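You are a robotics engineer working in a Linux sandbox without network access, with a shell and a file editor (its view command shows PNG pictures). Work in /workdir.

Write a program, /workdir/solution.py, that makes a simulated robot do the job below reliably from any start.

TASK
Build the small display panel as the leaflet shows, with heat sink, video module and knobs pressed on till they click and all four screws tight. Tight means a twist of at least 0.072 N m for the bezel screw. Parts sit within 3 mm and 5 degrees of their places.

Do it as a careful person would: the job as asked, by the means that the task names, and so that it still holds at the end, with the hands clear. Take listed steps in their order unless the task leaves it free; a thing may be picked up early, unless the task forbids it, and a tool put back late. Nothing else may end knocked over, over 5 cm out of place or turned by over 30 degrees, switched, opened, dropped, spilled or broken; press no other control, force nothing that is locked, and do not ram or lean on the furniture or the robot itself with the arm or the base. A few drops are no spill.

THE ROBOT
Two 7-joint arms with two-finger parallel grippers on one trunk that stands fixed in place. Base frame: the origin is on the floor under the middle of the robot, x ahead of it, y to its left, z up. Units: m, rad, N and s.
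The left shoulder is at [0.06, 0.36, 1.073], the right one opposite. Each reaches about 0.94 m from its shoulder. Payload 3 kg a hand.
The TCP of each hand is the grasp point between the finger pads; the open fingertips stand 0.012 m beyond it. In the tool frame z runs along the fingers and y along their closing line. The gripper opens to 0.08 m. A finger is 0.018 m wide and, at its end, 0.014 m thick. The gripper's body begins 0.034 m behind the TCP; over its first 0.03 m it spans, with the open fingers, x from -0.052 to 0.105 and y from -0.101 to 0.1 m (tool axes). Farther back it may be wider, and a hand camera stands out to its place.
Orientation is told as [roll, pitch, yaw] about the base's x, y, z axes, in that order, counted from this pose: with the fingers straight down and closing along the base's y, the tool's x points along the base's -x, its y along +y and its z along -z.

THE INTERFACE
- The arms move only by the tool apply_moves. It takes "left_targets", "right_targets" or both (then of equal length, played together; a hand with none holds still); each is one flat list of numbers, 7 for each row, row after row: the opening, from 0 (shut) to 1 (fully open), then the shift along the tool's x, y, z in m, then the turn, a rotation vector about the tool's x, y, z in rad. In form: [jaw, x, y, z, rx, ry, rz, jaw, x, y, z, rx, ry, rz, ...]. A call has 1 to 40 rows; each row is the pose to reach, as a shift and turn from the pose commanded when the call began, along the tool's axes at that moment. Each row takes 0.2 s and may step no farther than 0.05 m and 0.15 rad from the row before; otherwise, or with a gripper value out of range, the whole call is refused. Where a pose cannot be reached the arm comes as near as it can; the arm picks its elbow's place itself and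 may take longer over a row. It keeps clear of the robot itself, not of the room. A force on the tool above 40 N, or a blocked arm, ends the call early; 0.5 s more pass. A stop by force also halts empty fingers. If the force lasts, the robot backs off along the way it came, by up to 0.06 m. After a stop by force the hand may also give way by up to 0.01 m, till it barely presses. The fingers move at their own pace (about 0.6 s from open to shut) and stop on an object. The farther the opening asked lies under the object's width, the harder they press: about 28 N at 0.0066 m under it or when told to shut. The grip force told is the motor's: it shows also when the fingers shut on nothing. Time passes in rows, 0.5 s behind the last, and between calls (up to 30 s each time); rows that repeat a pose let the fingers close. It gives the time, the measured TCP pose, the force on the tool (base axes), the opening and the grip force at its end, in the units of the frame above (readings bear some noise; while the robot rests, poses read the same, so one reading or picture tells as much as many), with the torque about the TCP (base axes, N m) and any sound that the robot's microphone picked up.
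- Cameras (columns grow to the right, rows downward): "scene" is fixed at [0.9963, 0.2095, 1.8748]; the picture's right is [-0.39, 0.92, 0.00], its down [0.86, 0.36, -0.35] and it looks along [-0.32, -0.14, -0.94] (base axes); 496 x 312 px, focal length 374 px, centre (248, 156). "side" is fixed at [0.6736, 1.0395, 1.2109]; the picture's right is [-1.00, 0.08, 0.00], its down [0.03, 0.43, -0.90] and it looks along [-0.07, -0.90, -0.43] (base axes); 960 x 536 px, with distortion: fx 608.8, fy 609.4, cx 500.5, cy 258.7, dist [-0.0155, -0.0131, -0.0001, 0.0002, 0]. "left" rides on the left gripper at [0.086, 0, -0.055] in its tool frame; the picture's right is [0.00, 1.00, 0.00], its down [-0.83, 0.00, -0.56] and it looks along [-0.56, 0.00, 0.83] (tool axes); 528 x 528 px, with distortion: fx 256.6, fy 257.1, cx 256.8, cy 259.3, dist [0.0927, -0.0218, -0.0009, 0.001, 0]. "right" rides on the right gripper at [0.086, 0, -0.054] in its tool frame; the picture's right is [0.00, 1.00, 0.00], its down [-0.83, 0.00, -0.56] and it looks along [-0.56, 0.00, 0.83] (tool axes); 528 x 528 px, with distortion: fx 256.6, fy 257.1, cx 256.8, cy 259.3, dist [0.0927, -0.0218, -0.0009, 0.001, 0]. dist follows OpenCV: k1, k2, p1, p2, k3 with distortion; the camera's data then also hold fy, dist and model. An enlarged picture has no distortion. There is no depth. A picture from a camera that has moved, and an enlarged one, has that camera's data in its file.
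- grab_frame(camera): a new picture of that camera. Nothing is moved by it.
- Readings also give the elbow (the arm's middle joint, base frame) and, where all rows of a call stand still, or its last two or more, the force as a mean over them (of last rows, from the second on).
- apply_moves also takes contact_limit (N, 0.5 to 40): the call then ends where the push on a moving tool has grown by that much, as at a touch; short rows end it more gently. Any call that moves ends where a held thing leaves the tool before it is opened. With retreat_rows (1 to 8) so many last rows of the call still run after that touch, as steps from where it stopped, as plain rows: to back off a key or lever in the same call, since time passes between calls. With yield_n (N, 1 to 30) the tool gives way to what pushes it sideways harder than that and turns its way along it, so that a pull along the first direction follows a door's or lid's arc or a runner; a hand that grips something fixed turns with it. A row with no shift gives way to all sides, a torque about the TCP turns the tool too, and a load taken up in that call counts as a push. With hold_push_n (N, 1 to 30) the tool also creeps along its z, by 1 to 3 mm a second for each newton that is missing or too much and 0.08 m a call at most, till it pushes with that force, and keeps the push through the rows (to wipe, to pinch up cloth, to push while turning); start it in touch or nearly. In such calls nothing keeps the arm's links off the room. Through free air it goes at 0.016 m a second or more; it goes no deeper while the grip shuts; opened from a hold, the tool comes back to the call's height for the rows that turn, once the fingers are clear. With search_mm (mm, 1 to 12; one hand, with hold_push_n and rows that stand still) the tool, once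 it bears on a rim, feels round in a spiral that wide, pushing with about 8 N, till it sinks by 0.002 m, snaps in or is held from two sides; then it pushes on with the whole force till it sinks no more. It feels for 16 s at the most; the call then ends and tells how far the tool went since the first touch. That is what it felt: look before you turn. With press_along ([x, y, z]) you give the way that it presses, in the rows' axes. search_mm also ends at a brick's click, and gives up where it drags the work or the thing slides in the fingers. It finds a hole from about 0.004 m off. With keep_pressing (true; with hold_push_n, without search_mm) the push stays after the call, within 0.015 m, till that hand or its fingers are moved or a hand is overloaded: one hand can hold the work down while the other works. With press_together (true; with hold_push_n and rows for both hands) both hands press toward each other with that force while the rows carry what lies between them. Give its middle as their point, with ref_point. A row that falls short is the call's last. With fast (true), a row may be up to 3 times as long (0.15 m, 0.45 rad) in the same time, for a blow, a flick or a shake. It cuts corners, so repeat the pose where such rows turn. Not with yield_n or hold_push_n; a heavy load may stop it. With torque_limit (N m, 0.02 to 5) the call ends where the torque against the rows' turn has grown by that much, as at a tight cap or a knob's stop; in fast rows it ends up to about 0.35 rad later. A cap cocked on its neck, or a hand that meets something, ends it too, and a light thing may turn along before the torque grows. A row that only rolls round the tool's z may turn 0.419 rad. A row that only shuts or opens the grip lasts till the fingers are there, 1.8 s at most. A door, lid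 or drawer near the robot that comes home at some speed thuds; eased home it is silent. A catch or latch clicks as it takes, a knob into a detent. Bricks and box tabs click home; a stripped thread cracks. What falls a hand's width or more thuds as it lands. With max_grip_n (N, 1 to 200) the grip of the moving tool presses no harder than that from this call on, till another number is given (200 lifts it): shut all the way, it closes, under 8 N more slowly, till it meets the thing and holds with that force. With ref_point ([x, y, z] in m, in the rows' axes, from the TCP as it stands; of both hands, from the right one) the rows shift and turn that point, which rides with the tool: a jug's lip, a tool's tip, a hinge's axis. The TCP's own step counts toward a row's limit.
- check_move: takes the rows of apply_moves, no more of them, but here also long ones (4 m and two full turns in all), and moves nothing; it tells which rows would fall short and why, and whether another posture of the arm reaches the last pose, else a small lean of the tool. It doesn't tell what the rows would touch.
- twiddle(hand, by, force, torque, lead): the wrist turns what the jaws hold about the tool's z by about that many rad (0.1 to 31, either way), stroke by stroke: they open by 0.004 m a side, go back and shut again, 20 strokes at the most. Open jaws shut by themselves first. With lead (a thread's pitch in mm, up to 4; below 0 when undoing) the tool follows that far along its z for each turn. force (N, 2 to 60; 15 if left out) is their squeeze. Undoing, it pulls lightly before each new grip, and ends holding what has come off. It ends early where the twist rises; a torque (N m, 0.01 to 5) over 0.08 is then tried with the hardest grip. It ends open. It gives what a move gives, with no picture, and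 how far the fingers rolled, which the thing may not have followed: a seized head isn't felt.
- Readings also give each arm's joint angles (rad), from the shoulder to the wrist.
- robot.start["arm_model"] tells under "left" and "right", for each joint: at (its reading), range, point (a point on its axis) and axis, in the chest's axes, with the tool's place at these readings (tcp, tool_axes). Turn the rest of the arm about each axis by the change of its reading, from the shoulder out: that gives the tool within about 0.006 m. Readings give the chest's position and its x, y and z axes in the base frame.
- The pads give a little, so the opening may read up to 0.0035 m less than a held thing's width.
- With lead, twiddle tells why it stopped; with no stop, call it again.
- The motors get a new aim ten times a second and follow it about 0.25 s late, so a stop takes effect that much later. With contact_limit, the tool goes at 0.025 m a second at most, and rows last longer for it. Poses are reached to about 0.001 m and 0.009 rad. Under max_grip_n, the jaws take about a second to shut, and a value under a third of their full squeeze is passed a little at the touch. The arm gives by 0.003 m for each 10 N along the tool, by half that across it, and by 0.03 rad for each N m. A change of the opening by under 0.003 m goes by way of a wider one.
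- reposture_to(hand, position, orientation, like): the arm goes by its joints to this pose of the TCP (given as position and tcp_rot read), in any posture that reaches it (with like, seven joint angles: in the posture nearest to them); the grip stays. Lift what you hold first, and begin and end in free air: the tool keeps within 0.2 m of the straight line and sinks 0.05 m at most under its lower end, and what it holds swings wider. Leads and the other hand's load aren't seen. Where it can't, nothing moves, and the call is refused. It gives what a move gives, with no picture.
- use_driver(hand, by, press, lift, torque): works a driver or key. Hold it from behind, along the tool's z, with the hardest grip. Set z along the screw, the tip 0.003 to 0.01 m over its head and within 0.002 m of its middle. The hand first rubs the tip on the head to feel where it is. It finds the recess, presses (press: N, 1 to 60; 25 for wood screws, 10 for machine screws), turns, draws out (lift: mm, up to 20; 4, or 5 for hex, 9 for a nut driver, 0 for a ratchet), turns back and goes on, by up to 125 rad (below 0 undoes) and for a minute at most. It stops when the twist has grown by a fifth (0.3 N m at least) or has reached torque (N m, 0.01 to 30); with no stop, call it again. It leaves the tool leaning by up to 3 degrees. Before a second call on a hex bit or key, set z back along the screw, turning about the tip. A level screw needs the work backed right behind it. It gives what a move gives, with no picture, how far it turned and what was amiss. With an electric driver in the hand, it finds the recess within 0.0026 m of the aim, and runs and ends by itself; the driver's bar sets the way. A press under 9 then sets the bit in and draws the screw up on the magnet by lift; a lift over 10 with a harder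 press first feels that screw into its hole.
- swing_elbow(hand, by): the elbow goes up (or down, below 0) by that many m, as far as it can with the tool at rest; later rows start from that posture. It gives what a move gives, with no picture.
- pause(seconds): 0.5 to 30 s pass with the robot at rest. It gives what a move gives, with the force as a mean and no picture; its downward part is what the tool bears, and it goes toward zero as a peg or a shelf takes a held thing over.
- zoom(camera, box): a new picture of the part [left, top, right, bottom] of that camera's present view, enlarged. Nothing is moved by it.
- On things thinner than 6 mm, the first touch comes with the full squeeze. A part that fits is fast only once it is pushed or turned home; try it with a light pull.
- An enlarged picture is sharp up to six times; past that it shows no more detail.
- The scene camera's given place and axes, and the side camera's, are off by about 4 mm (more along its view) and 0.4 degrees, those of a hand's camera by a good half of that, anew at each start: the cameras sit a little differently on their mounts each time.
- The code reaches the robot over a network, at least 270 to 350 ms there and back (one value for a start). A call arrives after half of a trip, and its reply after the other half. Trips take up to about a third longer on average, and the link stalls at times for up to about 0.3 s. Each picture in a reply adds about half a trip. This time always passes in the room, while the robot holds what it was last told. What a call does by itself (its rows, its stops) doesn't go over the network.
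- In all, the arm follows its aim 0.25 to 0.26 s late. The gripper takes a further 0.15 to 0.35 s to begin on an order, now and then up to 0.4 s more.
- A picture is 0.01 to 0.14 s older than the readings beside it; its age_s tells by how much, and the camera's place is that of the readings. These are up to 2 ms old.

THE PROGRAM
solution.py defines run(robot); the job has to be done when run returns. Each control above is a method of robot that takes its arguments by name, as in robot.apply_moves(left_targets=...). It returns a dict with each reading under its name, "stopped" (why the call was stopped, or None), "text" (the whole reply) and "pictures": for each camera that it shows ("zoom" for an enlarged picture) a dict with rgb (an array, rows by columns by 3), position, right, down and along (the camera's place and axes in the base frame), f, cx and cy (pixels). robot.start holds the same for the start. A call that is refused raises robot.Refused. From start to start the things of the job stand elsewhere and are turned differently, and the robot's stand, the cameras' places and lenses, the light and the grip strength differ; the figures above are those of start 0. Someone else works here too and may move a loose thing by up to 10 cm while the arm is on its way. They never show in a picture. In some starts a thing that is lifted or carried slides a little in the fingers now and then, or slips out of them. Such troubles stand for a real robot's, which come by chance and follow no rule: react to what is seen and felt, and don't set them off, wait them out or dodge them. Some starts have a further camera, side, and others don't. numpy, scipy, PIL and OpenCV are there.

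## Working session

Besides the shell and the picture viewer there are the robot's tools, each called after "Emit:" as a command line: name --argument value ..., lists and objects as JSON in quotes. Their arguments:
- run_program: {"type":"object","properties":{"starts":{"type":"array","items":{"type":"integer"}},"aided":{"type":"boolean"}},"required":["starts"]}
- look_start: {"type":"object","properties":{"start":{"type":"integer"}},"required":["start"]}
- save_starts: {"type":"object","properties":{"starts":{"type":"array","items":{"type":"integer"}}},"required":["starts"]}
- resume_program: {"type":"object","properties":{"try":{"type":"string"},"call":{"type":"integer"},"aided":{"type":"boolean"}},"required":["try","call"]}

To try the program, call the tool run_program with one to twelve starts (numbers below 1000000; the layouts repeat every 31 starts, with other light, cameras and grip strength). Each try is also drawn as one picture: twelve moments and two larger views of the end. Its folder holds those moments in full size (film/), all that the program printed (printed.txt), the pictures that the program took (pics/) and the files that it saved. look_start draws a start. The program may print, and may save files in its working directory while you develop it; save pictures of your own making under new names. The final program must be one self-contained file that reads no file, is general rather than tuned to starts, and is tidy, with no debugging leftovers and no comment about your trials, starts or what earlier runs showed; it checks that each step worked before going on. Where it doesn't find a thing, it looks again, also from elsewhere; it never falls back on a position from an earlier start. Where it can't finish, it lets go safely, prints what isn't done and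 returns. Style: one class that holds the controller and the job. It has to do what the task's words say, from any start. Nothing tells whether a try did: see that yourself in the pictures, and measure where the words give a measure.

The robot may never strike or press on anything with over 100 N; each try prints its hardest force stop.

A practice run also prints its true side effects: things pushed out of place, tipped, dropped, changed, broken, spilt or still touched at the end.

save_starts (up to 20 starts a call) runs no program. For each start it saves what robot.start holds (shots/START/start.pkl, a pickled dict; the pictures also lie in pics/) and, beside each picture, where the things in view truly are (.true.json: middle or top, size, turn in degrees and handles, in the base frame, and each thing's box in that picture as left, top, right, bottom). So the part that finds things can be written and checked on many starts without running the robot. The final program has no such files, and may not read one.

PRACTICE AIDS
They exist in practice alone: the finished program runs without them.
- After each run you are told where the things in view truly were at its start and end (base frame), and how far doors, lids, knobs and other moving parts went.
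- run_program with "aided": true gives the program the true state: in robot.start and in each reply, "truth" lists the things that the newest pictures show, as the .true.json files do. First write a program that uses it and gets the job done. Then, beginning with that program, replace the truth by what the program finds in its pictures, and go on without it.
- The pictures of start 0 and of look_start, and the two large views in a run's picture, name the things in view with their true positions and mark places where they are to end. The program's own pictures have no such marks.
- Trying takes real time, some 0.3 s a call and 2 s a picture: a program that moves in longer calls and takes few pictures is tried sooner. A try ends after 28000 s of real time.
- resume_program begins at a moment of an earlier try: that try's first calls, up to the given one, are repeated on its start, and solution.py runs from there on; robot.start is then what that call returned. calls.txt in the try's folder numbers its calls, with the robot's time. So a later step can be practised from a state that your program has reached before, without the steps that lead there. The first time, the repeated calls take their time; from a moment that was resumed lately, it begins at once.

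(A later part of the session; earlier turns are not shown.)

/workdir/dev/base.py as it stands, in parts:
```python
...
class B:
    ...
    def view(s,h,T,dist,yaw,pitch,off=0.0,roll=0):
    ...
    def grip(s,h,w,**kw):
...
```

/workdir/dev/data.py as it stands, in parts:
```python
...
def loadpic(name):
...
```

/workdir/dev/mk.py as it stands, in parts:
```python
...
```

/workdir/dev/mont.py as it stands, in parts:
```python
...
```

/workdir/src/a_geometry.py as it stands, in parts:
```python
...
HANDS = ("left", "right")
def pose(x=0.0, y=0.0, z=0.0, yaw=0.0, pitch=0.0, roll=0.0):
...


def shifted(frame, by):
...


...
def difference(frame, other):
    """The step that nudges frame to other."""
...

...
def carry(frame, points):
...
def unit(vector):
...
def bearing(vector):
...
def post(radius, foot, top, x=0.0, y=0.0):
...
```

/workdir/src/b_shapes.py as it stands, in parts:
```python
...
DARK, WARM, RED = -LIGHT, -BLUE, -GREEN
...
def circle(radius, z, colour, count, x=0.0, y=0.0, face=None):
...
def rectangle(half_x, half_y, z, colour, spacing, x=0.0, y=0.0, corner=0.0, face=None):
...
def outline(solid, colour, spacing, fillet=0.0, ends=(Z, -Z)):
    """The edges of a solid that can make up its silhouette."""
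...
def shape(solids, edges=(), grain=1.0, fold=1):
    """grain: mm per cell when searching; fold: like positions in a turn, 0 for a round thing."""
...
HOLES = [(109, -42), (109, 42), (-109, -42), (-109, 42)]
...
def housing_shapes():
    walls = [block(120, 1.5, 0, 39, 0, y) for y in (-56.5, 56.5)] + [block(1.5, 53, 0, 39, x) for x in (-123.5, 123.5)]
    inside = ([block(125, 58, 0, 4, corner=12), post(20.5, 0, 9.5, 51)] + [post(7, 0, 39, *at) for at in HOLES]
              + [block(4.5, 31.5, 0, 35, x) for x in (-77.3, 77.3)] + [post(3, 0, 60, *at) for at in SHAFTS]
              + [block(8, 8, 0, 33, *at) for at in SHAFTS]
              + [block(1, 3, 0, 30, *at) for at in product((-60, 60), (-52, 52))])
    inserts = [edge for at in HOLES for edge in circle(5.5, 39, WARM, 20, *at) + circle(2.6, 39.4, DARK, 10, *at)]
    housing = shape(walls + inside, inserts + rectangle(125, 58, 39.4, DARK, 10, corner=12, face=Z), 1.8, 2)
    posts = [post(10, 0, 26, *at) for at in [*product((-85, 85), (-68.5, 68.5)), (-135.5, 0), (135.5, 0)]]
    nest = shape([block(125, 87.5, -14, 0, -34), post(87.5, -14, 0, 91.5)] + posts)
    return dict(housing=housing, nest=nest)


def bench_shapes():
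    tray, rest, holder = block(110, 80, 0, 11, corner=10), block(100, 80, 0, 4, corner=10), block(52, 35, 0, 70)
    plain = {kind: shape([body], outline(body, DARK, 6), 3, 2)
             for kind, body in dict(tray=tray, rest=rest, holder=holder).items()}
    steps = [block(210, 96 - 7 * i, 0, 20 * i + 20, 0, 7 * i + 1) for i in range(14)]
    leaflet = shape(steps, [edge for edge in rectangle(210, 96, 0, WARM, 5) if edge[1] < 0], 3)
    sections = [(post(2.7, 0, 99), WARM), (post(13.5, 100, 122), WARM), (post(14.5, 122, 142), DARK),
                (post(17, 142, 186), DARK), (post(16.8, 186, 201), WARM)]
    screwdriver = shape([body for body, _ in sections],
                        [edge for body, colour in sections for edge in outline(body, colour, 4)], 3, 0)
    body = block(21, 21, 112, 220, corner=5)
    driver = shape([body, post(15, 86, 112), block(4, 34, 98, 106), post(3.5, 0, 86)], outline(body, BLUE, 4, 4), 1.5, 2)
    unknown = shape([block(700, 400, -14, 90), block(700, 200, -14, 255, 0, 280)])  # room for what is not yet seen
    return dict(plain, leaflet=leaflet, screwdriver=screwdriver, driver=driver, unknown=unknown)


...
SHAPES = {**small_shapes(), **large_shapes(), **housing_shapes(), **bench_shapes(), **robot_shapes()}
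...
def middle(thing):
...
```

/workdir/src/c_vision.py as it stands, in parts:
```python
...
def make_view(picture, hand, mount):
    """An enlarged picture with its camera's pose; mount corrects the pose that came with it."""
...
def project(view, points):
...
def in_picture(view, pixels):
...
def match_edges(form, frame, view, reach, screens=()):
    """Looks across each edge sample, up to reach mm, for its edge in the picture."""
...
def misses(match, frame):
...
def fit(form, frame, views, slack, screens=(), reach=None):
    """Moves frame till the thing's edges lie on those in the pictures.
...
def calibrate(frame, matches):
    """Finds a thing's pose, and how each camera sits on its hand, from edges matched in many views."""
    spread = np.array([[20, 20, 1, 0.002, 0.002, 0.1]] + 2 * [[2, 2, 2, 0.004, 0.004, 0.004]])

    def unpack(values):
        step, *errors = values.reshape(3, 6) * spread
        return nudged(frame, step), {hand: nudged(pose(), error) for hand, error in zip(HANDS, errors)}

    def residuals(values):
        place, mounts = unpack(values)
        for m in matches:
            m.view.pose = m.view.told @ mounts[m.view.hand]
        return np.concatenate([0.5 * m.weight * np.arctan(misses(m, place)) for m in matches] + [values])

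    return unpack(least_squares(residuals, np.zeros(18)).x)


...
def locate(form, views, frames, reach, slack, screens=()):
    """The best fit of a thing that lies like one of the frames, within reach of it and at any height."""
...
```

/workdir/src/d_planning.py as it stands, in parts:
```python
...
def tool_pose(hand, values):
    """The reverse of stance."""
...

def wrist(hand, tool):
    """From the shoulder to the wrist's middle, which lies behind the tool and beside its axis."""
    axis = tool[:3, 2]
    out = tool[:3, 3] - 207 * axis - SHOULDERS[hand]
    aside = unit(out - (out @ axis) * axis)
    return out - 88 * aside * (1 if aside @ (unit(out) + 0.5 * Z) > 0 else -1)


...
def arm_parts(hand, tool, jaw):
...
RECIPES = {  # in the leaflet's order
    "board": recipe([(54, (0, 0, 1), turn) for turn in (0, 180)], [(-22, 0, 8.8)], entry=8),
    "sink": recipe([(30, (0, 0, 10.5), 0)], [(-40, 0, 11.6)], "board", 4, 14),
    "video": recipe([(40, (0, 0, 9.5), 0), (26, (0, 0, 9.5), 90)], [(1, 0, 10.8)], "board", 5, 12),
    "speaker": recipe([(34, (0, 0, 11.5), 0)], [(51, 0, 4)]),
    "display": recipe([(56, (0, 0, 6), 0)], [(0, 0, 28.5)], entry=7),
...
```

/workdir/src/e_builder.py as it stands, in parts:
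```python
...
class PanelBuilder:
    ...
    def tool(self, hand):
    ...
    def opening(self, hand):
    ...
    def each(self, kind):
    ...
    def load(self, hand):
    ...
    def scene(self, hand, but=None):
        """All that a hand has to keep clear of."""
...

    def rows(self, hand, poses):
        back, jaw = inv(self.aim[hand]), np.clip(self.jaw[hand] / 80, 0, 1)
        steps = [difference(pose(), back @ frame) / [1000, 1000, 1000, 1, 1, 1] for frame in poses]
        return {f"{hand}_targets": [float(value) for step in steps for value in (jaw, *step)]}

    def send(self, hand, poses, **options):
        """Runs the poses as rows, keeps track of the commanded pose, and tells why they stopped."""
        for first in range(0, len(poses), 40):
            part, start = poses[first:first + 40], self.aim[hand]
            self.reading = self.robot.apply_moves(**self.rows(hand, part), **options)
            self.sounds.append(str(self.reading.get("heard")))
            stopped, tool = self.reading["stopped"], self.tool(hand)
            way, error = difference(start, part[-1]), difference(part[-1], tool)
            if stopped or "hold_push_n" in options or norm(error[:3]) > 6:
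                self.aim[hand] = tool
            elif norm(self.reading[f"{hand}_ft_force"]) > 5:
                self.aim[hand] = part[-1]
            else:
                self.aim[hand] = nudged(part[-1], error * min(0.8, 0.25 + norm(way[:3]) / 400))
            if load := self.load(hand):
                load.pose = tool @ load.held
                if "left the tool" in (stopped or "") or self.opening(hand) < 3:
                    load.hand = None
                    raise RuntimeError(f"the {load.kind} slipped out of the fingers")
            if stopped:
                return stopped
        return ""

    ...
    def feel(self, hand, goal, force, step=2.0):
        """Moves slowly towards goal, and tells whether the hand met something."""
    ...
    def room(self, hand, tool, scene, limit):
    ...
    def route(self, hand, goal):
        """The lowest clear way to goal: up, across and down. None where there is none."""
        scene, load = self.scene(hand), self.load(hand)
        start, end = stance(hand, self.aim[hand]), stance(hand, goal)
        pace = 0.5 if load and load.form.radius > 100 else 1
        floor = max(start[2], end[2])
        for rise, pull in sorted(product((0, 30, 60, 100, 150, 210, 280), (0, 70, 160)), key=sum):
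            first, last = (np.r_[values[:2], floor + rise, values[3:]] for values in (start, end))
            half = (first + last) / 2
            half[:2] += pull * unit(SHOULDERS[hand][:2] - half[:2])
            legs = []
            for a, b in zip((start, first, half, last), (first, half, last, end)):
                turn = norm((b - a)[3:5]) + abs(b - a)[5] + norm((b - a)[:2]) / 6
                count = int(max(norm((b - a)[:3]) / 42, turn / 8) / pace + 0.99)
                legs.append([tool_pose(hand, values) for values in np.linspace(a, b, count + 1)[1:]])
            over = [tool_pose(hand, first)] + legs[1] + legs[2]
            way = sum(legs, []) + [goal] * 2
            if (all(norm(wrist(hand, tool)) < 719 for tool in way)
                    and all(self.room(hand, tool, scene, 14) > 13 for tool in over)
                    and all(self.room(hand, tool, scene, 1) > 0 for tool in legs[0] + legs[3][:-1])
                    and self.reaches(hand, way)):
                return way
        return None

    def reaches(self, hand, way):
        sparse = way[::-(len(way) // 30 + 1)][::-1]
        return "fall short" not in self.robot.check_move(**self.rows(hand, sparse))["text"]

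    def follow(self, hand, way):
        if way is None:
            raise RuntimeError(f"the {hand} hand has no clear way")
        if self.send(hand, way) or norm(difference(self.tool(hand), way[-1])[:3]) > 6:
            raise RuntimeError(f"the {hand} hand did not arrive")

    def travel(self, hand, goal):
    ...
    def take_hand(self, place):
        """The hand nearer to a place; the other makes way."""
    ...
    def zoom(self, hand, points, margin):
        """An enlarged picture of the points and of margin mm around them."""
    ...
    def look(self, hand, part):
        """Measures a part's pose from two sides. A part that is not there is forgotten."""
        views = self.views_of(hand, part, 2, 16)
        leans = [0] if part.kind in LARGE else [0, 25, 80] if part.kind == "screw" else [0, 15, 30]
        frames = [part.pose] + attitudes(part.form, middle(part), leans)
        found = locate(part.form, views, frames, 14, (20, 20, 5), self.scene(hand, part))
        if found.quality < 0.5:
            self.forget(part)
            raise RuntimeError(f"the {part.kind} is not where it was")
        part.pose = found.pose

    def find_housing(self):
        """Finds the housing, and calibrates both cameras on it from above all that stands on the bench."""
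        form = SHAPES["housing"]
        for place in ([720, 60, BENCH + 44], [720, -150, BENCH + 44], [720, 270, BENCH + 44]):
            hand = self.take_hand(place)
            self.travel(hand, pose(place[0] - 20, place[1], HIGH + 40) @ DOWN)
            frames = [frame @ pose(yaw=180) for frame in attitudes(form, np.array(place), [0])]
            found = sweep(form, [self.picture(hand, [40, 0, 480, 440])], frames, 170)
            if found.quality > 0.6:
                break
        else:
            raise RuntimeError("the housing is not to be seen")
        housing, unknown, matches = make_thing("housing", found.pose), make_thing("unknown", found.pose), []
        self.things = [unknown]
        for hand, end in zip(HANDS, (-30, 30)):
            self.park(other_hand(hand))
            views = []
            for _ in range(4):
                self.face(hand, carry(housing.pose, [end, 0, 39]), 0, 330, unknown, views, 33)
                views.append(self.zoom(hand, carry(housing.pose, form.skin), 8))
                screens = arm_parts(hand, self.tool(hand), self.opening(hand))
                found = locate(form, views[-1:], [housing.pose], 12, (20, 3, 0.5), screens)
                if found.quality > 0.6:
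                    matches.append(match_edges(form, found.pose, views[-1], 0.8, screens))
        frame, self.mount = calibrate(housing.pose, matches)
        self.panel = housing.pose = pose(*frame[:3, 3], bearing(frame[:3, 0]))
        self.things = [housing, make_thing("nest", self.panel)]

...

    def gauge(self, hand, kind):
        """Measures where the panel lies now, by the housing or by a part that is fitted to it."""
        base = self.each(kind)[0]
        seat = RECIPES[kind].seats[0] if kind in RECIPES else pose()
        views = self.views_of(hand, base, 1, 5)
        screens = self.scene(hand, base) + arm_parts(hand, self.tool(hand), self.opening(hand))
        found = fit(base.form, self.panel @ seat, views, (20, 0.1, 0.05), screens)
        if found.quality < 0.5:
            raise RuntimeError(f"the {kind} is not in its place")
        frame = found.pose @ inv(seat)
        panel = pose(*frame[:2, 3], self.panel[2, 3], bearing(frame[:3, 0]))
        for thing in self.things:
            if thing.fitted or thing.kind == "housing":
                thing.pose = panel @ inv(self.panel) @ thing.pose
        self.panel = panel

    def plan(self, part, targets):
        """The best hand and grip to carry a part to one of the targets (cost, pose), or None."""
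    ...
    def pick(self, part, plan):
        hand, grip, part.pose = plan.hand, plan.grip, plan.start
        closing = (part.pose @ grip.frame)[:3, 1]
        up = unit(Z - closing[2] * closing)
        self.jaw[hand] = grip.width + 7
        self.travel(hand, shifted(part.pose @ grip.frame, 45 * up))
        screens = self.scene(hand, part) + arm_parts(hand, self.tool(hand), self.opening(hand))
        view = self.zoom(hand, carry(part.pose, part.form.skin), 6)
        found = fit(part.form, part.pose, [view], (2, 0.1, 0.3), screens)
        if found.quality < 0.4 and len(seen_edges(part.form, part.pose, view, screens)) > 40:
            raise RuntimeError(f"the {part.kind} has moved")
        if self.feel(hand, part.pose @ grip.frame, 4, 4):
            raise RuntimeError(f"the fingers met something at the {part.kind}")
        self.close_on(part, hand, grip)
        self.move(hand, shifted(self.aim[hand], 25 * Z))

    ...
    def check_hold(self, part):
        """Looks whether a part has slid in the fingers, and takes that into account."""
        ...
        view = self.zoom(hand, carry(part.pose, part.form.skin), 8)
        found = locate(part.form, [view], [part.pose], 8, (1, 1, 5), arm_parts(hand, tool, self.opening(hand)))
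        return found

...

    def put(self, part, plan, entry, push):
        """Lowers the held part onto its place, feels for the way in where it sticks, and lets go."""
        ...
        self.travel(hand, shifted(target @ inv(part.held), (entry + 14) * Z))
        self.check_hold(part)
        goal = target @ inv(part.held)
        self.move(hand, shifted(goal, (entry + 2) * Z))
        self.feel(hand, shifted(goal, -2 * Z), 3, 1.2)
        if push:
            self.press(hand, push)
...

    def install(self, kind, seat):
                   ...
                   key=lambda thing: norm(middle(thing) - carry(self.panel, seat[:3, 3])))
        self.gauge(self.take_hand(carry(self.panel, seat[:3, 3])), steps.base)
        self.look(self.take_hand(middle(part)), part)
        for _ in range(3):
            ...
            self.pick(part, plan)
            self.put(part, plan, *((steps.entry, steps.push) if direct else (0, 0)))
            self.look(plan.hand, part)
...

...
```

Emit:
run_program --starts '[0]' --aided true

```text
start 0: the program ran to its end; ended at 55 s after 32 calls; force stops 0; side effects: none; picture: runs/021_start0/film.png
truly, at the start (base frame, m): main board middle [0.611, 0.381, 0.758], turned -98.0 degrees; round speaker middle [0.551, -0.069, 0.747], turned -165.0 degrees; display module middle [0.69, 0.371, 0.758], turned -98.0 degrees; panel bezel middle [0.83, 0.459, 0.762], turned -84.0 degrees; heat sink middle [0.561, -0.269, 0.752], turned -49.0 degrees; video module middle [0.631, -0.03, 0.747], turned -123.0 degrees; bezel screw middle [0.701, -0.425, 0.748], turned -65.0 degrees; bezel screw middle [0.557, 0.061, 0.748], turned 27.0 degrees; bezel screw middle [0.73, -0.394, 0.748], turned -153.0 degrees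; bezel screw middle [0.554, -0.379, 0.748], turned 143.0 degrees; control knob middle [0.693, -0.285, 0.76], turned 97.0 degrees; control knob middle [0.628, -0.463, 0.749], turned -59.0 degrees; display rest middle [0.65, 0.376, 0.746], turned -98.0 degrees; small parts board middle [0.657, -0.224, 0.745], turned -83.0 degrees; panel housing middle [0.745, 0.09, 0.784], turned -90.0 degrees; electric cross screwdriver middle [0.864, -0.252, 0.899], turned -71.0 degrees
truly, at the end (base frame, m): main board middle [0.611, 0.381, 0.758], turned -98.0 degrees; round speaker middle [0.551, -0.069, 0.747], turned -165.0 degrees; display module middle [0.69, 0.371, 0.758], turned -98.0 degrees; panel bezel middle [0.83, 0.459, 0.762], turned -84.0 degrees; heat sink middle [0.561, -0.269, 0.752], turned -49.0 degrees; video module middle [0.631, -0.03, 0.747], turned -123.0 degrees; bezel screw middle [0.557, 0.061, 0.748], turned 27.0 degrees; control knob middle [0.693, -0.285, 0.76], turned 97.0 degrees; control knob middle [0.628, -0.463, 0.749], turned -59.0 degrees; panel housing middle [0.745, 0.09, 0.784], turned -90.0 degrees; leaflet middle [0.995, 0.086, 0.873], turned -104.0 degrees; electric cross screwdriver middle [0.864, -0.252, 0.899], turned -71.0 degrees; display rest middle [0.65, 0.376, 0.746], turned -98.0 degrees; way bar (green end pushed in: it drives in; red: o middle [0.859, -0.253, 0.848], slid to 0.005 (shut -0.005, open 0.005); small parts board middle [0.657, -0.224, 0.745], turned -83.0 degrees; cross screwdriver middle [0.782, -0.24, 0.755], turned -90.0 degrees
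truly, parts that move: way bar (green end pushed in: it drives in; red: o slides from -5 (shut) to 5 (open) mm: 5 at the start, 5 to 5 on the way, 5 at the end
  27   51    .chk right hand would fall short: row 17, 18, (row 17: the arm is stretched; short by 0.005 m and 2.705 rad; another posture of the arm reaches the last pose)
  28   51    .chk right hand would fall short: row 17, 18, (row 17: the arm is stretched; short by 0.005 m and 2.985 rad; another posture of the arm reaches the last pose)
  29   51    .chk right hand would fall short: row 17, 18, (row 17: the arm is stretched; short by 0.007 m and 2.251 rad; another posture of the arm reaches the last pose)
  30   51    .chk right hand would fall short: row 18, 19, (row 18: the arm is stretched; short by 0.005 m and 2.513 rad; another posture of the arm reaches the last pose)
  31   51    .chk right hand would fall short: row 18, 19, (row 18: joint 7 at its end (1 is at the shoulder); short by 0.005 m and 1.431 rad; another posture of the arm reaches the last po
  32   51    .chk right hand would fall short: row 19, 20, (row 19: joint 7 at its end (1 is at the shoulder); short by 0.005 m and 1.501 rad; another posture of the arm reaches the last po
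  32   51 !! find_housing the right camera finds no view
Traceback (most recent call last):
  File "solution.py", line 1164, in run
    try: _main(b)
         ~~~~~^^^
  File "solution.py", line 1154, in _main
    def _main(b): b.build()
                  ~~~~~~~^^
  File "solution.py", line 1074, in build
    self.find_housing()
    ~~~~~~~~~~~~~~~~~^^
  File "solution.py", line 1116, in g
    try: r = f(self, *a, **k)
             ~^^^^^^^^^^^^^^^
  File "solution.py", line 889, in find_housing
    self.face(hand, carry(housing.pose, [end, 0, 39]), 0, 330, unknown, views, 33)
    ~~~~~~~~~^^^^^^^^^^^^^^^^^^^^^^^^^^^^^^^^^^^^^^^^^^^^^^^^^^^^^^^^^^^^^^^^^^^^^
  File "solution.py", line 850, in face
    raise RuntimeError(f"the {hand} camera finds no view")
RuntimeError: the right camera finds no view

  32   51 END pictures 8 real 65 cpu 3
```

```bash
cd /workdir && python3 - <<'E'
p='src/e_builder.py'; s=open(p).read()
a=s.index('    def rows('); b=s.index('    def send(')
s=s[:a]+'''    def rows(self, hand, poses):
        values, before = [], np.zeros(3)
        for frame in poses:
            shift, turn = np.split(difference(pose(), inv(self.aim[hand]) @ frame), 2)
            before = min(turn, turn - 2 * np.pi * unit(turn), key=lambda same: norm(same - before))
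            values += [min(self.jaw[hand] / 80, 1), *shift / 1000, *before]
        return {f"{hand}_targets": [float(value) for value in values]}

'''+s[b:]
s=s.replace('''        if self.send(hand, way) or norm(difference(self.tool(hand), way[-1])[:3]) > 6:
            raise RuntimeError(f"the {hand} hand did not arrive")
''','''        stopped = any(self.send(hand, leg) for leg in np.array_split(way, len(way) // 20 + 1))
        if stopped or norm(difference(self.tool(hand), way[-1])[:3]) > 6:
            raise RuntimeError(f"the {hand} hand did not arrive")
''')
open(p,'w').write(s)
E
python3 dev/mk.py; python3 dev/mont.py runs/021_start0/v*.jpg -o pics/m.png -c 4 -s 330
```

```text
(no output)
```

View /workdir/pics/m.png

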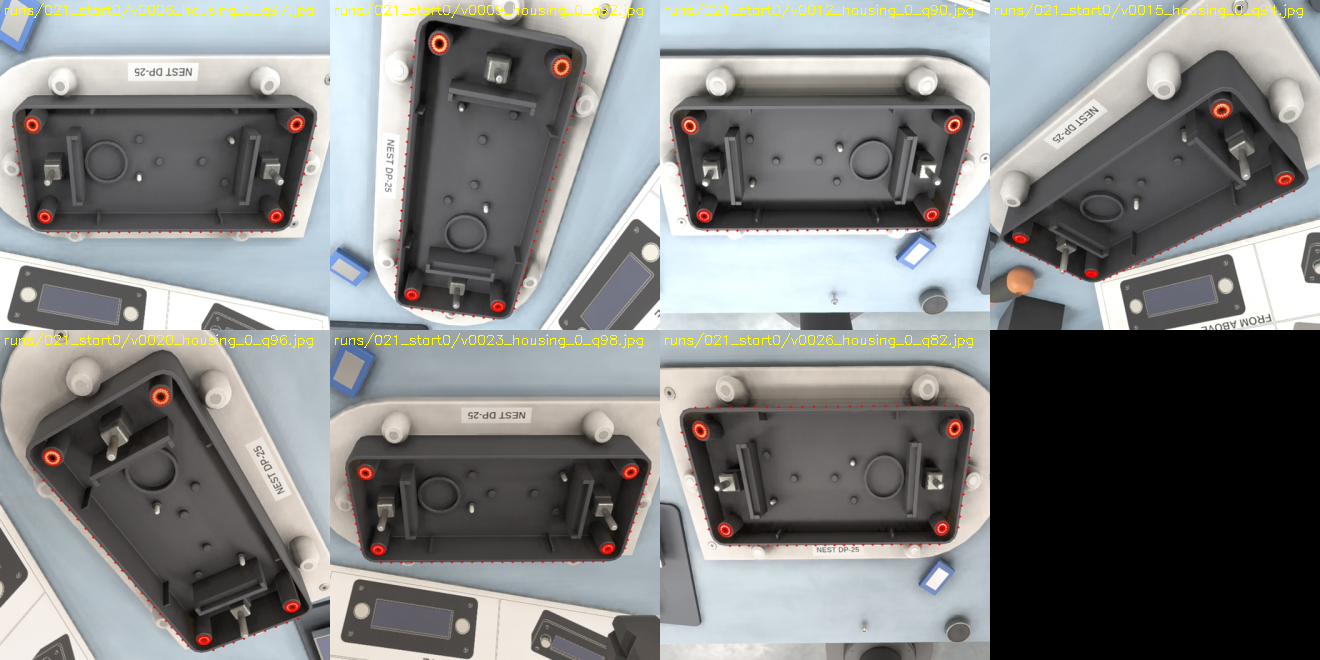

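Emit:
run_program --starts '[0]' --aided true

```text
start 0: the program ran to its end; ended at 205 s after 108 calls; force stops 0; side effects: none; picture: runs/022_start0/film.png
truly, at the start (base frame, m): main board middle [0.611, 0.381, 0.758], turned -98.0 degrees; round speaker middle [0.551, -0.069, 0.747], turned -165.0 degrees; display module middle [0.69, 0.371, 0.758], turned -98.0 degrees; panel bezel middle [0.83, 0.459, 0.762], turned -84.0 degrees; heat sink middle [0.561, -0.269, 0.752], turned -49.0 degrees; video module middle [0.631, -0.03, 0.747], turned -123.0 degrees; bezel screw middle [0.701, -0.425, 0.748], turned -65.0 degrees; bezel screw middle [0.557, 0.061, 0.748], turned 27.0 degrees; bezel screw middle [0.73, -0.394, 0.748], turned -153.0 degrees; bezel screw middle [0.554, -0.379, 0.748], turned 143.0 degrees; control knob middle [0.693, -0.285, 0.76], turned 97.0 degrees; control knob middle [0.628, -0.463, 0.749], turned -59.0 degrees; display rest middle [0.65, 0.376, 0.746], turned -98.0 degrees; small parts board middle [0.657, -0.224, 0.745], turned -83.0 degrees; panel housing middle [0.745, 0.09, 0.784], turned -90.0 degrees; electric cross screwdriver middle [0.864, -0.252, 0.899], turned -71.0 degrees
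truly, at the end (base frame, m): main board middle [0.728, 0.133, 0.782], turned -77.0 degrees; round speaker middle [0.551, -0.069, 0.747], turned -165.0 degrees; display module middle [0.69, 0.371, 0.758], turned -98.0 degrees; panel bezel middle [0.83, 0.459, 0.762], turned -84.0 degrees; heat sink middle [0.561, -0.269, 0.752], turned -49.0 degrees; video module middle [0.631, -0.03, 0.747], turned -123.0 degrees; bezel screw middle [0.701, -0.425, 0.748], turned -65.0 degrees; bezel screw middle [0.557, 0.061, 0.748], turned 27.0 degrees; bezel screw middle [0.73, -0.394, 0.748], turned -153.0 degrees; bezel screw middle [0.554, -0.379, 0.748], turned 143.0 degrees; control knob middle [0.693, -0.285, 0.76], turned 97.0 degrees; control knob middle [0.628, -0.463, 0.749], turned -59.0 degrees; panel housing middle [0.745, 0.09, 0.784], turned -90.0 degrees; leaflet middle [0.995, 0.086, 0.873], turned -104.0 degrees; display rest middle [0.65, 0.376, 0.746], turned -98.0 degrees; cross screwdriver middle [0.782, -0.24, 0.755], turned -90.0 degrees
truly, parts that move: way bar (green end pushed in: it drives in; red: o slides from -5 (shut) to 5 (open) mm: 5 at the start, 5 to 5 on the way, 5 at the end; electric cross screwdriver shaft turns from 0 (shut) to 360 (open) degrees: 0 at the start, 0 to 0 on the way, 0 at the end
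 63  111 identify knob q0.90 e4.2 (625.9 -462.1 741.2 y9.3 t1.2) cpu 1
  66  131 identify screw q0.82 e4.3 (699.0 -425.0 741.5 y-8.3 t0.0) cpu 1
  67  131 identify screw q0.82 e4.3 (728.0 -394.5 741.1 y5.4 t0.3) cpu 1
  70  137 identify screw q0.80 e4.1 (553.2 -379.6 741.5 y5.0 t0.0) cpu 1
  73  142 identify screw q0.61 e1.2 (777.0 -344.8 750.3 y86.8 t82.4) cpu 1
  74  142 identify knob q0.91 e4.2 (692.2 -285.3 749.4 y-5.6 t0.7) cpu 1
  77  149 identify sink q0.98 e6.5 (561.3 -268.9 745.5 y41.3 t17.9) cpu 1
  80  153 identify nothing at [ 690.1 -217.9  750. ] cpu 1
  81  153 identify nothing at [ 716.3 -216.4  750. ] cpu 1
  82  153 identify nothing at [ 591.9 -156.5  750. ] cpu 1
  85  161 identify speaker q0.97 e5.5 (550.4 -69.8 740.2 y5.0 t0.4) cpu 1
  88  165 identify video q0.96 e5.4 (630.2 -30.3 740.4 y57.6 t0.2) cpu 1
  88  165 survey ([], 'saved 88') cpu 26
  94  178 gauge housing left q0.94 e6.9 (744.8 90.1 753.5 y-89.9 t0.0) cpu 0
 100  187 look board left q0.97 e10.3 rel (-290.9 -134.1 -0.6 y-7.6 t0.5) T-err [-0.6 -0.1 -0. ] tilt 0 foot 753 cpu 1
 100  187 plan left w54 cost 0.0 pick [  0.1   0.5 -54.7] put [ -0.  -0. -25.] cpu 0
 104  191    .mv left 4 z 762.0 F [-0.4  0.3  0.1] w 61.1   
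 105  197 close_on w 53.0 hover q0.97 e7.3 [0.09 0.05 -0.08|-0.2 -0.2 0.0] off [0.47 0.84 -0.28|-0.0 -0.0 -0.0] cpu 0
 108  199    .mv left z 792.2 F [-0.2  0.  -0.3] w 0.0  stopped in row 18 (left hand): the held thing left the tool; the commanded pose is now the measured one 
 108  204 !! install the board slipped out of the fingers
s.push) if direct else (0, 0)))
    ~~~~~~~~^^^^^^^^^^^^^^^^^^^^^^^^^^^^^^^^^^^^^^^^^^^^^^^^^^^^^^^^^^^^^^^^
  File "solution.py", line 1044, in put
    self.travel(hand, shifted(target @ inv(part.held), (entry + 14) * Z))
    ~~~~~~~~~~~^^^^^^^^^^^^^^^^^^^^^^^^^^^^^^^^^^^^^^^^^^^^^^^^^^^^^^^^^^
  File "solution.py", line 802, in travel
    self.follow(hand, self.route(hand, goal))
    ~~~~~~~~~~~^^^^^^^^^^^^^^^^^^^^^^^^^^^^^^
  File "solution.py", line 797, in follow
    stopped = any(self.send(hand, leg) for leg in np.array_split(way, len(way) // 20 + 1))
  File "solution.py", line 797, in <genexpr>
    stopped = any(self.send(hand, leg) for leg in np.array_split(way, len(way) // 20 + 1))
                  ~~~~~~~~~^^^^^^^^^^^
  File "solution.py", line 744, in send
    raise RuntimeError(f"the {load.kind} slipped out of the fingers")
RuntimeError: the board slipped out of the fingers

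 108  204 END pictures 33 real 232 cpu 30
```

```bash
cd /workdir && head -12 runs/022_start0/printed.txt; tail -3 runs/022_start0/calls.txt | cut -c1-1500; ls runs/022_start0/film
```

```text
  33   65 find_housing ('(744.2 90.1 753.5 y-90.0 t0.0)', '[0.37 -0.26 2.14|2.2 1.5 4.3]', '[-1.27 -2.81 0.71|2.6 -1.6 4.1]', 'saved 33') cpu 3
  62  111 find_large ('leaflet', 'q0.96 e9.1', '(995.6 84.8 739.5 y-103.9 t0.0)') cpu 1
  62  111 find_large ('holder', 'q0.88 e7.6', '(863.4 -251.9 739.5 y109.1 t0.0)') cpu 1
  62  111 find_large ('tray', 'q0.76 e5.4', '(655.1 -224.3 739.5 y96.7 t0.0)') cpu 1
  62  111 find_large ('screwdriver', 'q0.63 e3.6', '(779.5 -336.1 747.2 y89.7 t87.0)') cpu 3
  62  111 find_large ('rest', 'q0.91 e7.3', '(649.6 375.4 739.5 y82.5 t0.0)') cpu 0
  62  111 find_large ('board', 'q0.97 e7.2', '(610.1 380.6 752.5 y-97.5 t0.0)') cpu 3
  62  111 find_large ('display', 'q0.93 e9.3', '(689.4 370.3 752.5 y82.5 t0.0)') cpu 1
  62  111 find_large ('bezel', 'q0.90 e10.7', '(829.2 458.8 758.5 y95.9 t0.0)') cpu 2
  63  111 identify knob q0.90 e4.2 (625.9 -462.1 741.2 y9.3 t1.2) cpu 1
  66  131 identify screw q0.82 e4.3 (699.0 -425.0 741.5 y-8.3 t0.0) cpu 1
  67  131 identify screw q0.82 e4.3 (728.0 -394.5 741.1 y5.4 t0.3) cpu 1
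106 199.5 s apply_moves
107 199.9 s check_move
108 204.5 s apply_moves
00_0s.png
01_15s.png
02_29s.png
03_45s.png
04_58s.png
05_77s.png
06_89s.png
07_109s.png
08_133s.png
09_161s.png
10_179s.png
11_205s.png
```

View /workdir/runs/022_start0/film.png

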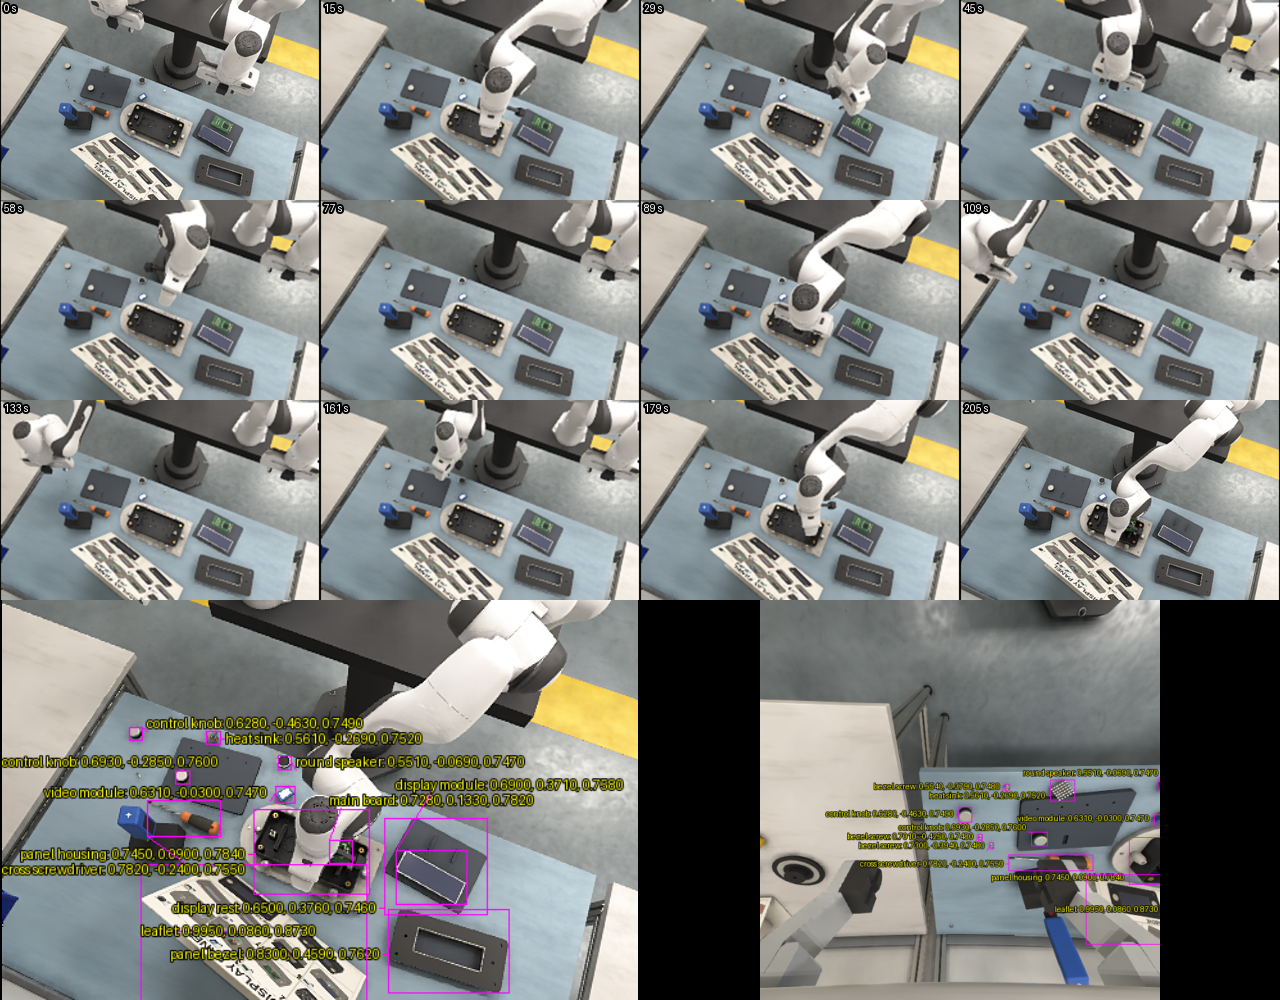

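```bash
cd /workdir/dev && ls ../runs/022_start0/pics | head -8; cat > t7.py <<'E'
from lib import *
print(np.load('cal0.npy')*1e3)
F=SHAPES['housing']; P=pose(744.66,90.06,754,-89.85)
fs=sorted(f[:-4] for f in glob.glob('../runs/022_start0/pics/*zoom.png'))[1:9]
ms=[]
for i,f in enumerate(fs):
    v=make_view(loadpic(f),HANDS[i>3],pose()); r=locate(F,[v],[P],12,(20,3,0.5)); ms.append(match_edges(F,r.pose,v,0.8))
Q,M=calibrate(P,ms); k=[1,1,1,1e3,1e3,1e3]
print(difference(P,Q)*k,*[difference(pose(),M[h])*k for h in HANDS])
for m in ms:
    r=fit(F,Q,[m.view],(20,0.01,0.001)); r2=fit(F,Q,[m.view],(20,20,5))
    print(m.view.hand,m.view.pose[:3,3]-Q[:3,3],'%.2f %.2f'%(np.median(abs(misses(m,Q))),np.median(abs(misses(m,r2.pose)))),difference(Q,r.pose)*k,difference(Q@pose(z=39),r2.pose@pose(z=39))*k)
E
python3 t7.py
```

```text
000_left.json
000_left.png
000_right.json
000_right.png
000_scene.json
000_scene.png
000_side.json
000_side.png
[[ 0.34 -0.89  1.66  0.21  3.21 -0.21]
 [-2.12 -2.48  1.06  3.14  2.64  0.66]]
[-0.43  0.08 -0.48 -0.27  0.96 -1.92] [ 0.35 -0.27  2.15  2.18  1.53  4.3 ] [-1.28 -2.81  0.72  2.65 -1.56  4.04]
left [-127.84  -28.39  383.15] 0.18 0.22 [ 0.1  -0.05 -0.   -0.    0.   -0.06] [ 0.16 -0.03 -0.16 -0.35 -0.   -0.16]
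left [-21.93 148.74 342.05] 0.31 0.27 [ 0.02 -0.11  0.   -0.    0.    0.42] [ 0.03 -0.04  0.2  -1.78  1.3   0.4 ]
left [122.28  26.42 342.55] 0.37 0.30 [ 0.18  0.08  0.   -0.   -0.    0.02] [ 0.31  0.02  0.37  1.99 -2.45 -0.55]
left [-192.2   190.01  249.9 ] 0.47 0.26 [-0.    0.25 -0.    0.    0.   -0.52] [ 0.15  0.14 -0.17  0.69  1.33 -0.41]
right [ -94.39 -199.15  304.11] 0.24 0.26 [ 0.01  0.18  0.    0.   -0.   -0.11] [-0.05  0.1   0.14 -0.32 -0.83 -0.17]
right [-197.15  -33.91  306.2 ] 0.34 0.24 [-0.25 -0.06  0.    0.    0.    0.57] [-0.39 -0.03  0.23 -1.07  2.9  -0.1 ]
right [ 47.38 -31.05 364.6 ] 0.38 0.38 [-0.08 -0.08  0.    0.   -0.   -0.08] [-0.05  0.04  0.36 -3.75 -0.92  0.15]
right [-229.12  158.52  181.98] 0.46 0.46 [-0.18 -0.11 -0.    0.    0.   -1.59] [ 0.   -0.2  -0.16  0.01  1.02 -2.02]
```

```bash
cd /workdir/dev && cat > t7.py <<'E'
from lib import *
S0=SHAPES['housing'].solids
def build(x):
    e=[q for at in HOLES for q in circle(x[0],39,WARM,24,*at,face=Z)+circle(x[0],x[1],WARM,24,*at,face=-Z)]
    return shape(S0*[1,1,0.96,1,1,0.96,1],e+rectangle(x[2],x[3],x[4],DARK,10.1,corner=12,face=Z))
x=np.array([5.5,38.1,125,58,39]); F=build(x); P=pose(744.66,90.06,754,-89.85)
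V=[]
fs=sorted(f[:-4] for f in glob.glob('../runs/022_start0/pics/*zoom.png'))
for i,f in enumerate(fs[1:17]): V.append(make_view(loadpic(f),HANDS[i//4%2],pose()))
for f in sorted(glob.glob('../runs/004_start0/cz_*.png')+glob.glob('../runs/005_start0/h[ab]?.png')): V.append(make_view(loadpic(f[:-4]),'right' if 'right' in f else 'left',pose()))
ms=[]
for v in V:
    if in_picture(v,project(v,carry(P,[[*a,39] for a in HOLES]))).sum()<1: continue
    r=locate(F,[v],[P],12,(20,3,0.5))
    if r.quality>0.7: ms.append(match_edges(F,r.pose,v,0.8))
k=[1,1,1,1e3,1e3,1e3]
for h in HANDS:
    mh=[m for m in ms if m.view.hand==h]
    for sub in (mh[:4],mh[:6],mh[6:],mh):
        Q,M=calibrate(P,sub); print(h,len(sub),difference(P,Q)*k,difference(pose(),M[h])*k)
    for m in mh:
        r=fit(F,Q,[m.view],(20,0.01,0.001))
        print('    ',(m.view.pose[:3,3]-Q[:3,3]).round(0),int(bearing(m.view.pose[:3,0])-90),'%.2f'%(np.median(abs(misses(m,Q)))),(difference(Q,r.pose)*k)[[0,1,5]])
E
python3 t7.py
```

```text
left 4 [-0.25  0.06 -0.16 -0.66  0.45 -1.22] [ 0.47 -0.65  2.19  1.21  1.5   3.65]
left 6 [-0.28  0.07 -0.32 -0.48  0.61 -3.44] [ 0.95 -0.48  2.24  2.02 -0.16  5.14]
left 11 [-0.08  0.05 -0.06 -1.4   0.82  0.71] [ 0.55 -0.42  1.88  1.27  2.    1.56]
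left 17 [-0.18  0.06 -0.12 -0.8   0.96 -1.04] [ 0.51 -0.49  1.94  1.41  1.51  3.37]
     [-128.  -28.  383.] 0 0.25 [-0.1   0.02 -0.11]
     [-22. 149. 342.] -80 0.37 [-0.08 -0.16  0.2 ]
     [122.  26. 342.] -180 0.29 [-0.07  0.01  0.11]
     [-193.  190.  249.] -40 0.31 [-0.    0.22 -0.49]
     [-170.   31.  343.] 0 0.27 [ 0.3   0.2  -0.53]
     [-87.   1. 320.] 0 0.28 [-0.12 -0.12 -0.32]
     [-30.  80. 321.] -68 0.32 [ 0.18 -0.08  0.23]
     [-75. -96. 330.] 51 0.27 [ 0.08  0.09 -0.56]
     [-43.  15. 268.] -17 0.21 [ 0.01 -0.05  0.05]
     [-180.   55.  264.] -17 0.32 [-0.1   0.12  0.51]
     [-80.  25. 418.] -17 0.39 [-0.32 -0.08 -0.28]
     [-33.  22. 246.] -15 0.80 [-0.15 -0.11 -2.13]
     [ -82. -105.  213.] 51 0.96 [ 0.3  -0.03 -0.21]
     [-152.   48.  191.] -17 0.43 [-0.05  0.   -0.05]
     [-33.  22. 246.] -15 0.56 [-0.02  0.11 -0.74]
     [-33. 130. 213.] -74 0.63 [ 0.05 -0.05  1.46]
     [-152.   48.  191.] -17 0.38 [-0.03  0.14  0.37]
right 4 [-0.71  0.24  0.32 -0.55  1.09  0.8 ] [-1.51 -2.68  0.63  2.42 -0.29  1.5 ]
right 6 [-0.6   0.08  0.29 -0.34  0.81 -2.36] [-0.97 -2.83  0.71  2.05 -2.32  3.73]
right 4 [-0.62  0.08  0.64 -0.13  0.9   0.8 ] [-1.4  -2.34  0.4   2.16  0.13  2.11]
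right 10 [-0.64  0.04  0.25 -0.46  1.55 -2.25] [-0.92 -2.7   0.77  2.38 -2.34  3.78]
     [ -94. -199.  303.] 59 0.35 [ 0.15  0.33 -0.1 ]
     [-197.  -34.  305.] 0 0.31 [0.03 0.02 0.99]
     [ 47. -31. 364.] -180 0.42 [-0.02 -0.14  0.3 ]
     [-229.  159.  181.] -40 0.37 [ 0.16 -0.   -1.56]
     [-172. -219.  343.] 0 0.21 [-0.14  0.2   1.79]
     [ -48. -209.  343.] 0 0.34 [-0.02 -0.03 -1.23]
     [-137.  -43.  296.] 17 0.24 [-0.06 -0.12  0.15]
     [ -23. -145.  298.] 79 0.34 [ 0.06 -0.08 -0.36]
     [-166.   71.  298.] -23 0.36 [-0.15 -0.04  0.13]
     [-177. -121.  243.] 34 0.29 [0.01 0.04 0.12]
```

```bash
cd /workdir && python3 - <<'E'
p='src/b_shapes.py'; s=open(p).read()
s=s.replace("circle(5.5, 39, WARM, 20, *at) + circle(2.6, 39.4, DARK, 10, *at)]","outline(post(5.5, 38.1, 39, *at), WARM, 1.4)]").replace("rectangle(125, 58, 39.4, DARK","rectangle(125, 58, 39, DARK").replace("post(7, 0, 39, *at)","post(7, 0, 38.1, *at)")
s=s.replace("post(2.7, 0, 99)","post(2.9, -4, 99)")
open(p,'w').write(s)
p='src/c_vision.py'; s=open(p).read()
s=s.replace("[[20, 20, 1, 0.002, 0.002, 0.1]] + 2 * [[2, 2, 2, 0.004, 0.004, 0.004]]","[[20, 20, 0.1, 0.002, 0.002, 0.1]] + 2 * [[2, 2, 2, 0.001, 0.001, 0.001]]")
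open(p,'w').write(s)
p='src/d_planning.py'; s=open(p).read()
s=s.replace("[(-22, 0, 8.8)], entry=8","[(-22, 0, 8.8)], entry=27")
s=s.replace('''def wrist(''','''def glide(hand, stances, pace):
    """Tool poses through the stances, with a gentle start and end."""
    steps = np.abs(np.diff(stances, axis=0))
    turns = norm(steps[:, 3:5], axis=1) + steps[:, 5] + norm(steps[:, :2], axis=1) / 7
    rows = np.r_[0, np.cumsum(np.maximum(norm(steps[:, :3], axis=1) / 46, turns / 8.2))] / pace
    count = int(rows[-1] + 2.9) if rows[-1] > 0.02 else 0
    speeds = np.minimum(np.arange(count), np.arange(count)[::-1]).clip(0, 2) + 1
    marks = np.cumsum(speeds) * rows[-1] / max(speeds.sum(), 1)
    return [tool_pose(hand, np.array([np.interp(mark, rows, column) for column in np.transpose(stances)]))
            for mark in marks]


def wrist(''')
open(p,'w').write(s)
p='src/e_builder.py'; s=open(p).read()
a=s.index('            legs = []'); b=s.index('    def reaches')
s=s[:a]+'''            up, over, down = (glide(hand, leg, pace) for leg in ([start, first], [first, half, last], [last, end]))
            way = up + over + down + [goal]
            if (all(norm(wrist(hand, tool)) < 719 for tool in way)
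                    and all(self.room(hand, tool, scene, 16) > 15 for tool in over)
                    and all(self.room(hand, tool, scene, 1) > 0 for tool in up + down)
                    and self.reaches(hand, way)):
                return way
        return None

'''+s[b:]
a=s.index('    def gauge('); b=s.index('        frame = found.pose @ inv(seat)')
s=s[:a]+'''    def screens(self, hand, but):
        return [thing for thing in self.things if thing is not but] + [
            part for name in HANDS for part in arm_parts(name, self.tool(name), self.opening(name))[:2 if name == hand else 4]]

    def gauge(self, hand, kind):
        """Measures how the panel has shifted in its nest, by the housing or by a part fitted to it."""
        base = self.each(kind)[0]
        seat = RECIPES[kind].seats[0] if kind in RECIPES else pose()
        view = self.zoom(hand, carry(base.pose, base.form.skin), 5)
        found = fit(base.form, self.panel @ seat, [view], (1, 0.5, 0.05), self.screens(hand, base), 2)
        if found.quality < 0.6 or found.evidence < 2.5:
            return
'''+s[b:]
s=s.replace("        self.gauge(self.take_hand(carry(self.panel, seat[:3, 3])), steps.base)\n","")
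s=s.replace("screens = self.scene(hand, part) + arm_parts(hand, self.tool(hand), self.opening(hand))","screens = self.screens(hand, part)")
s=s.replace("(1, 1, 5), arm_parts(hand, tool, self.opening(hand)))","(1, 1, 5), self.screens(hand, part))")
s=s.replace("screens = arm_parts(hand, self.tool(hand), self.opening(hand))","screens = self.screens(hand, unknown)")
s=s.replace("(20, 20, 5), self.scene(hand, part))","(20, 20, 5), self.screens(hand, part))")
s=s.replace('''        if self.feel(hand, part.pose @ grip.frame, 4, 4):''','''        part.pose = shifted(part.pose, (carry(found.pose, part.form.middle) - middle(part)) * [1, 1, 0])
        if self.feel(hand, part.pose @ grip.frame, 4, 4):''')
s=s.replace('''    def put(self, part, plan, entry, push):''','''    def put(self, part, plan, entry=0, push=0, base=None):''')
s=s.replace('''        self.check_hold(part)
        goal = target @ inv(part.held)''','''        self.check_hold(part)
        if base:
            self.gauge(hand, base)
        target = self.panel @ plan.end
        goal = target @ inv(part.held)''')
s=s.replace("*((steps.entry, steps.push) if direct else (0, 0))","*((steps.entry, steps.push, steps.base) if direct else ())")
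open(p,'w').write(s)
E
python3 dev/mk.py
```

```text
(no output)
```

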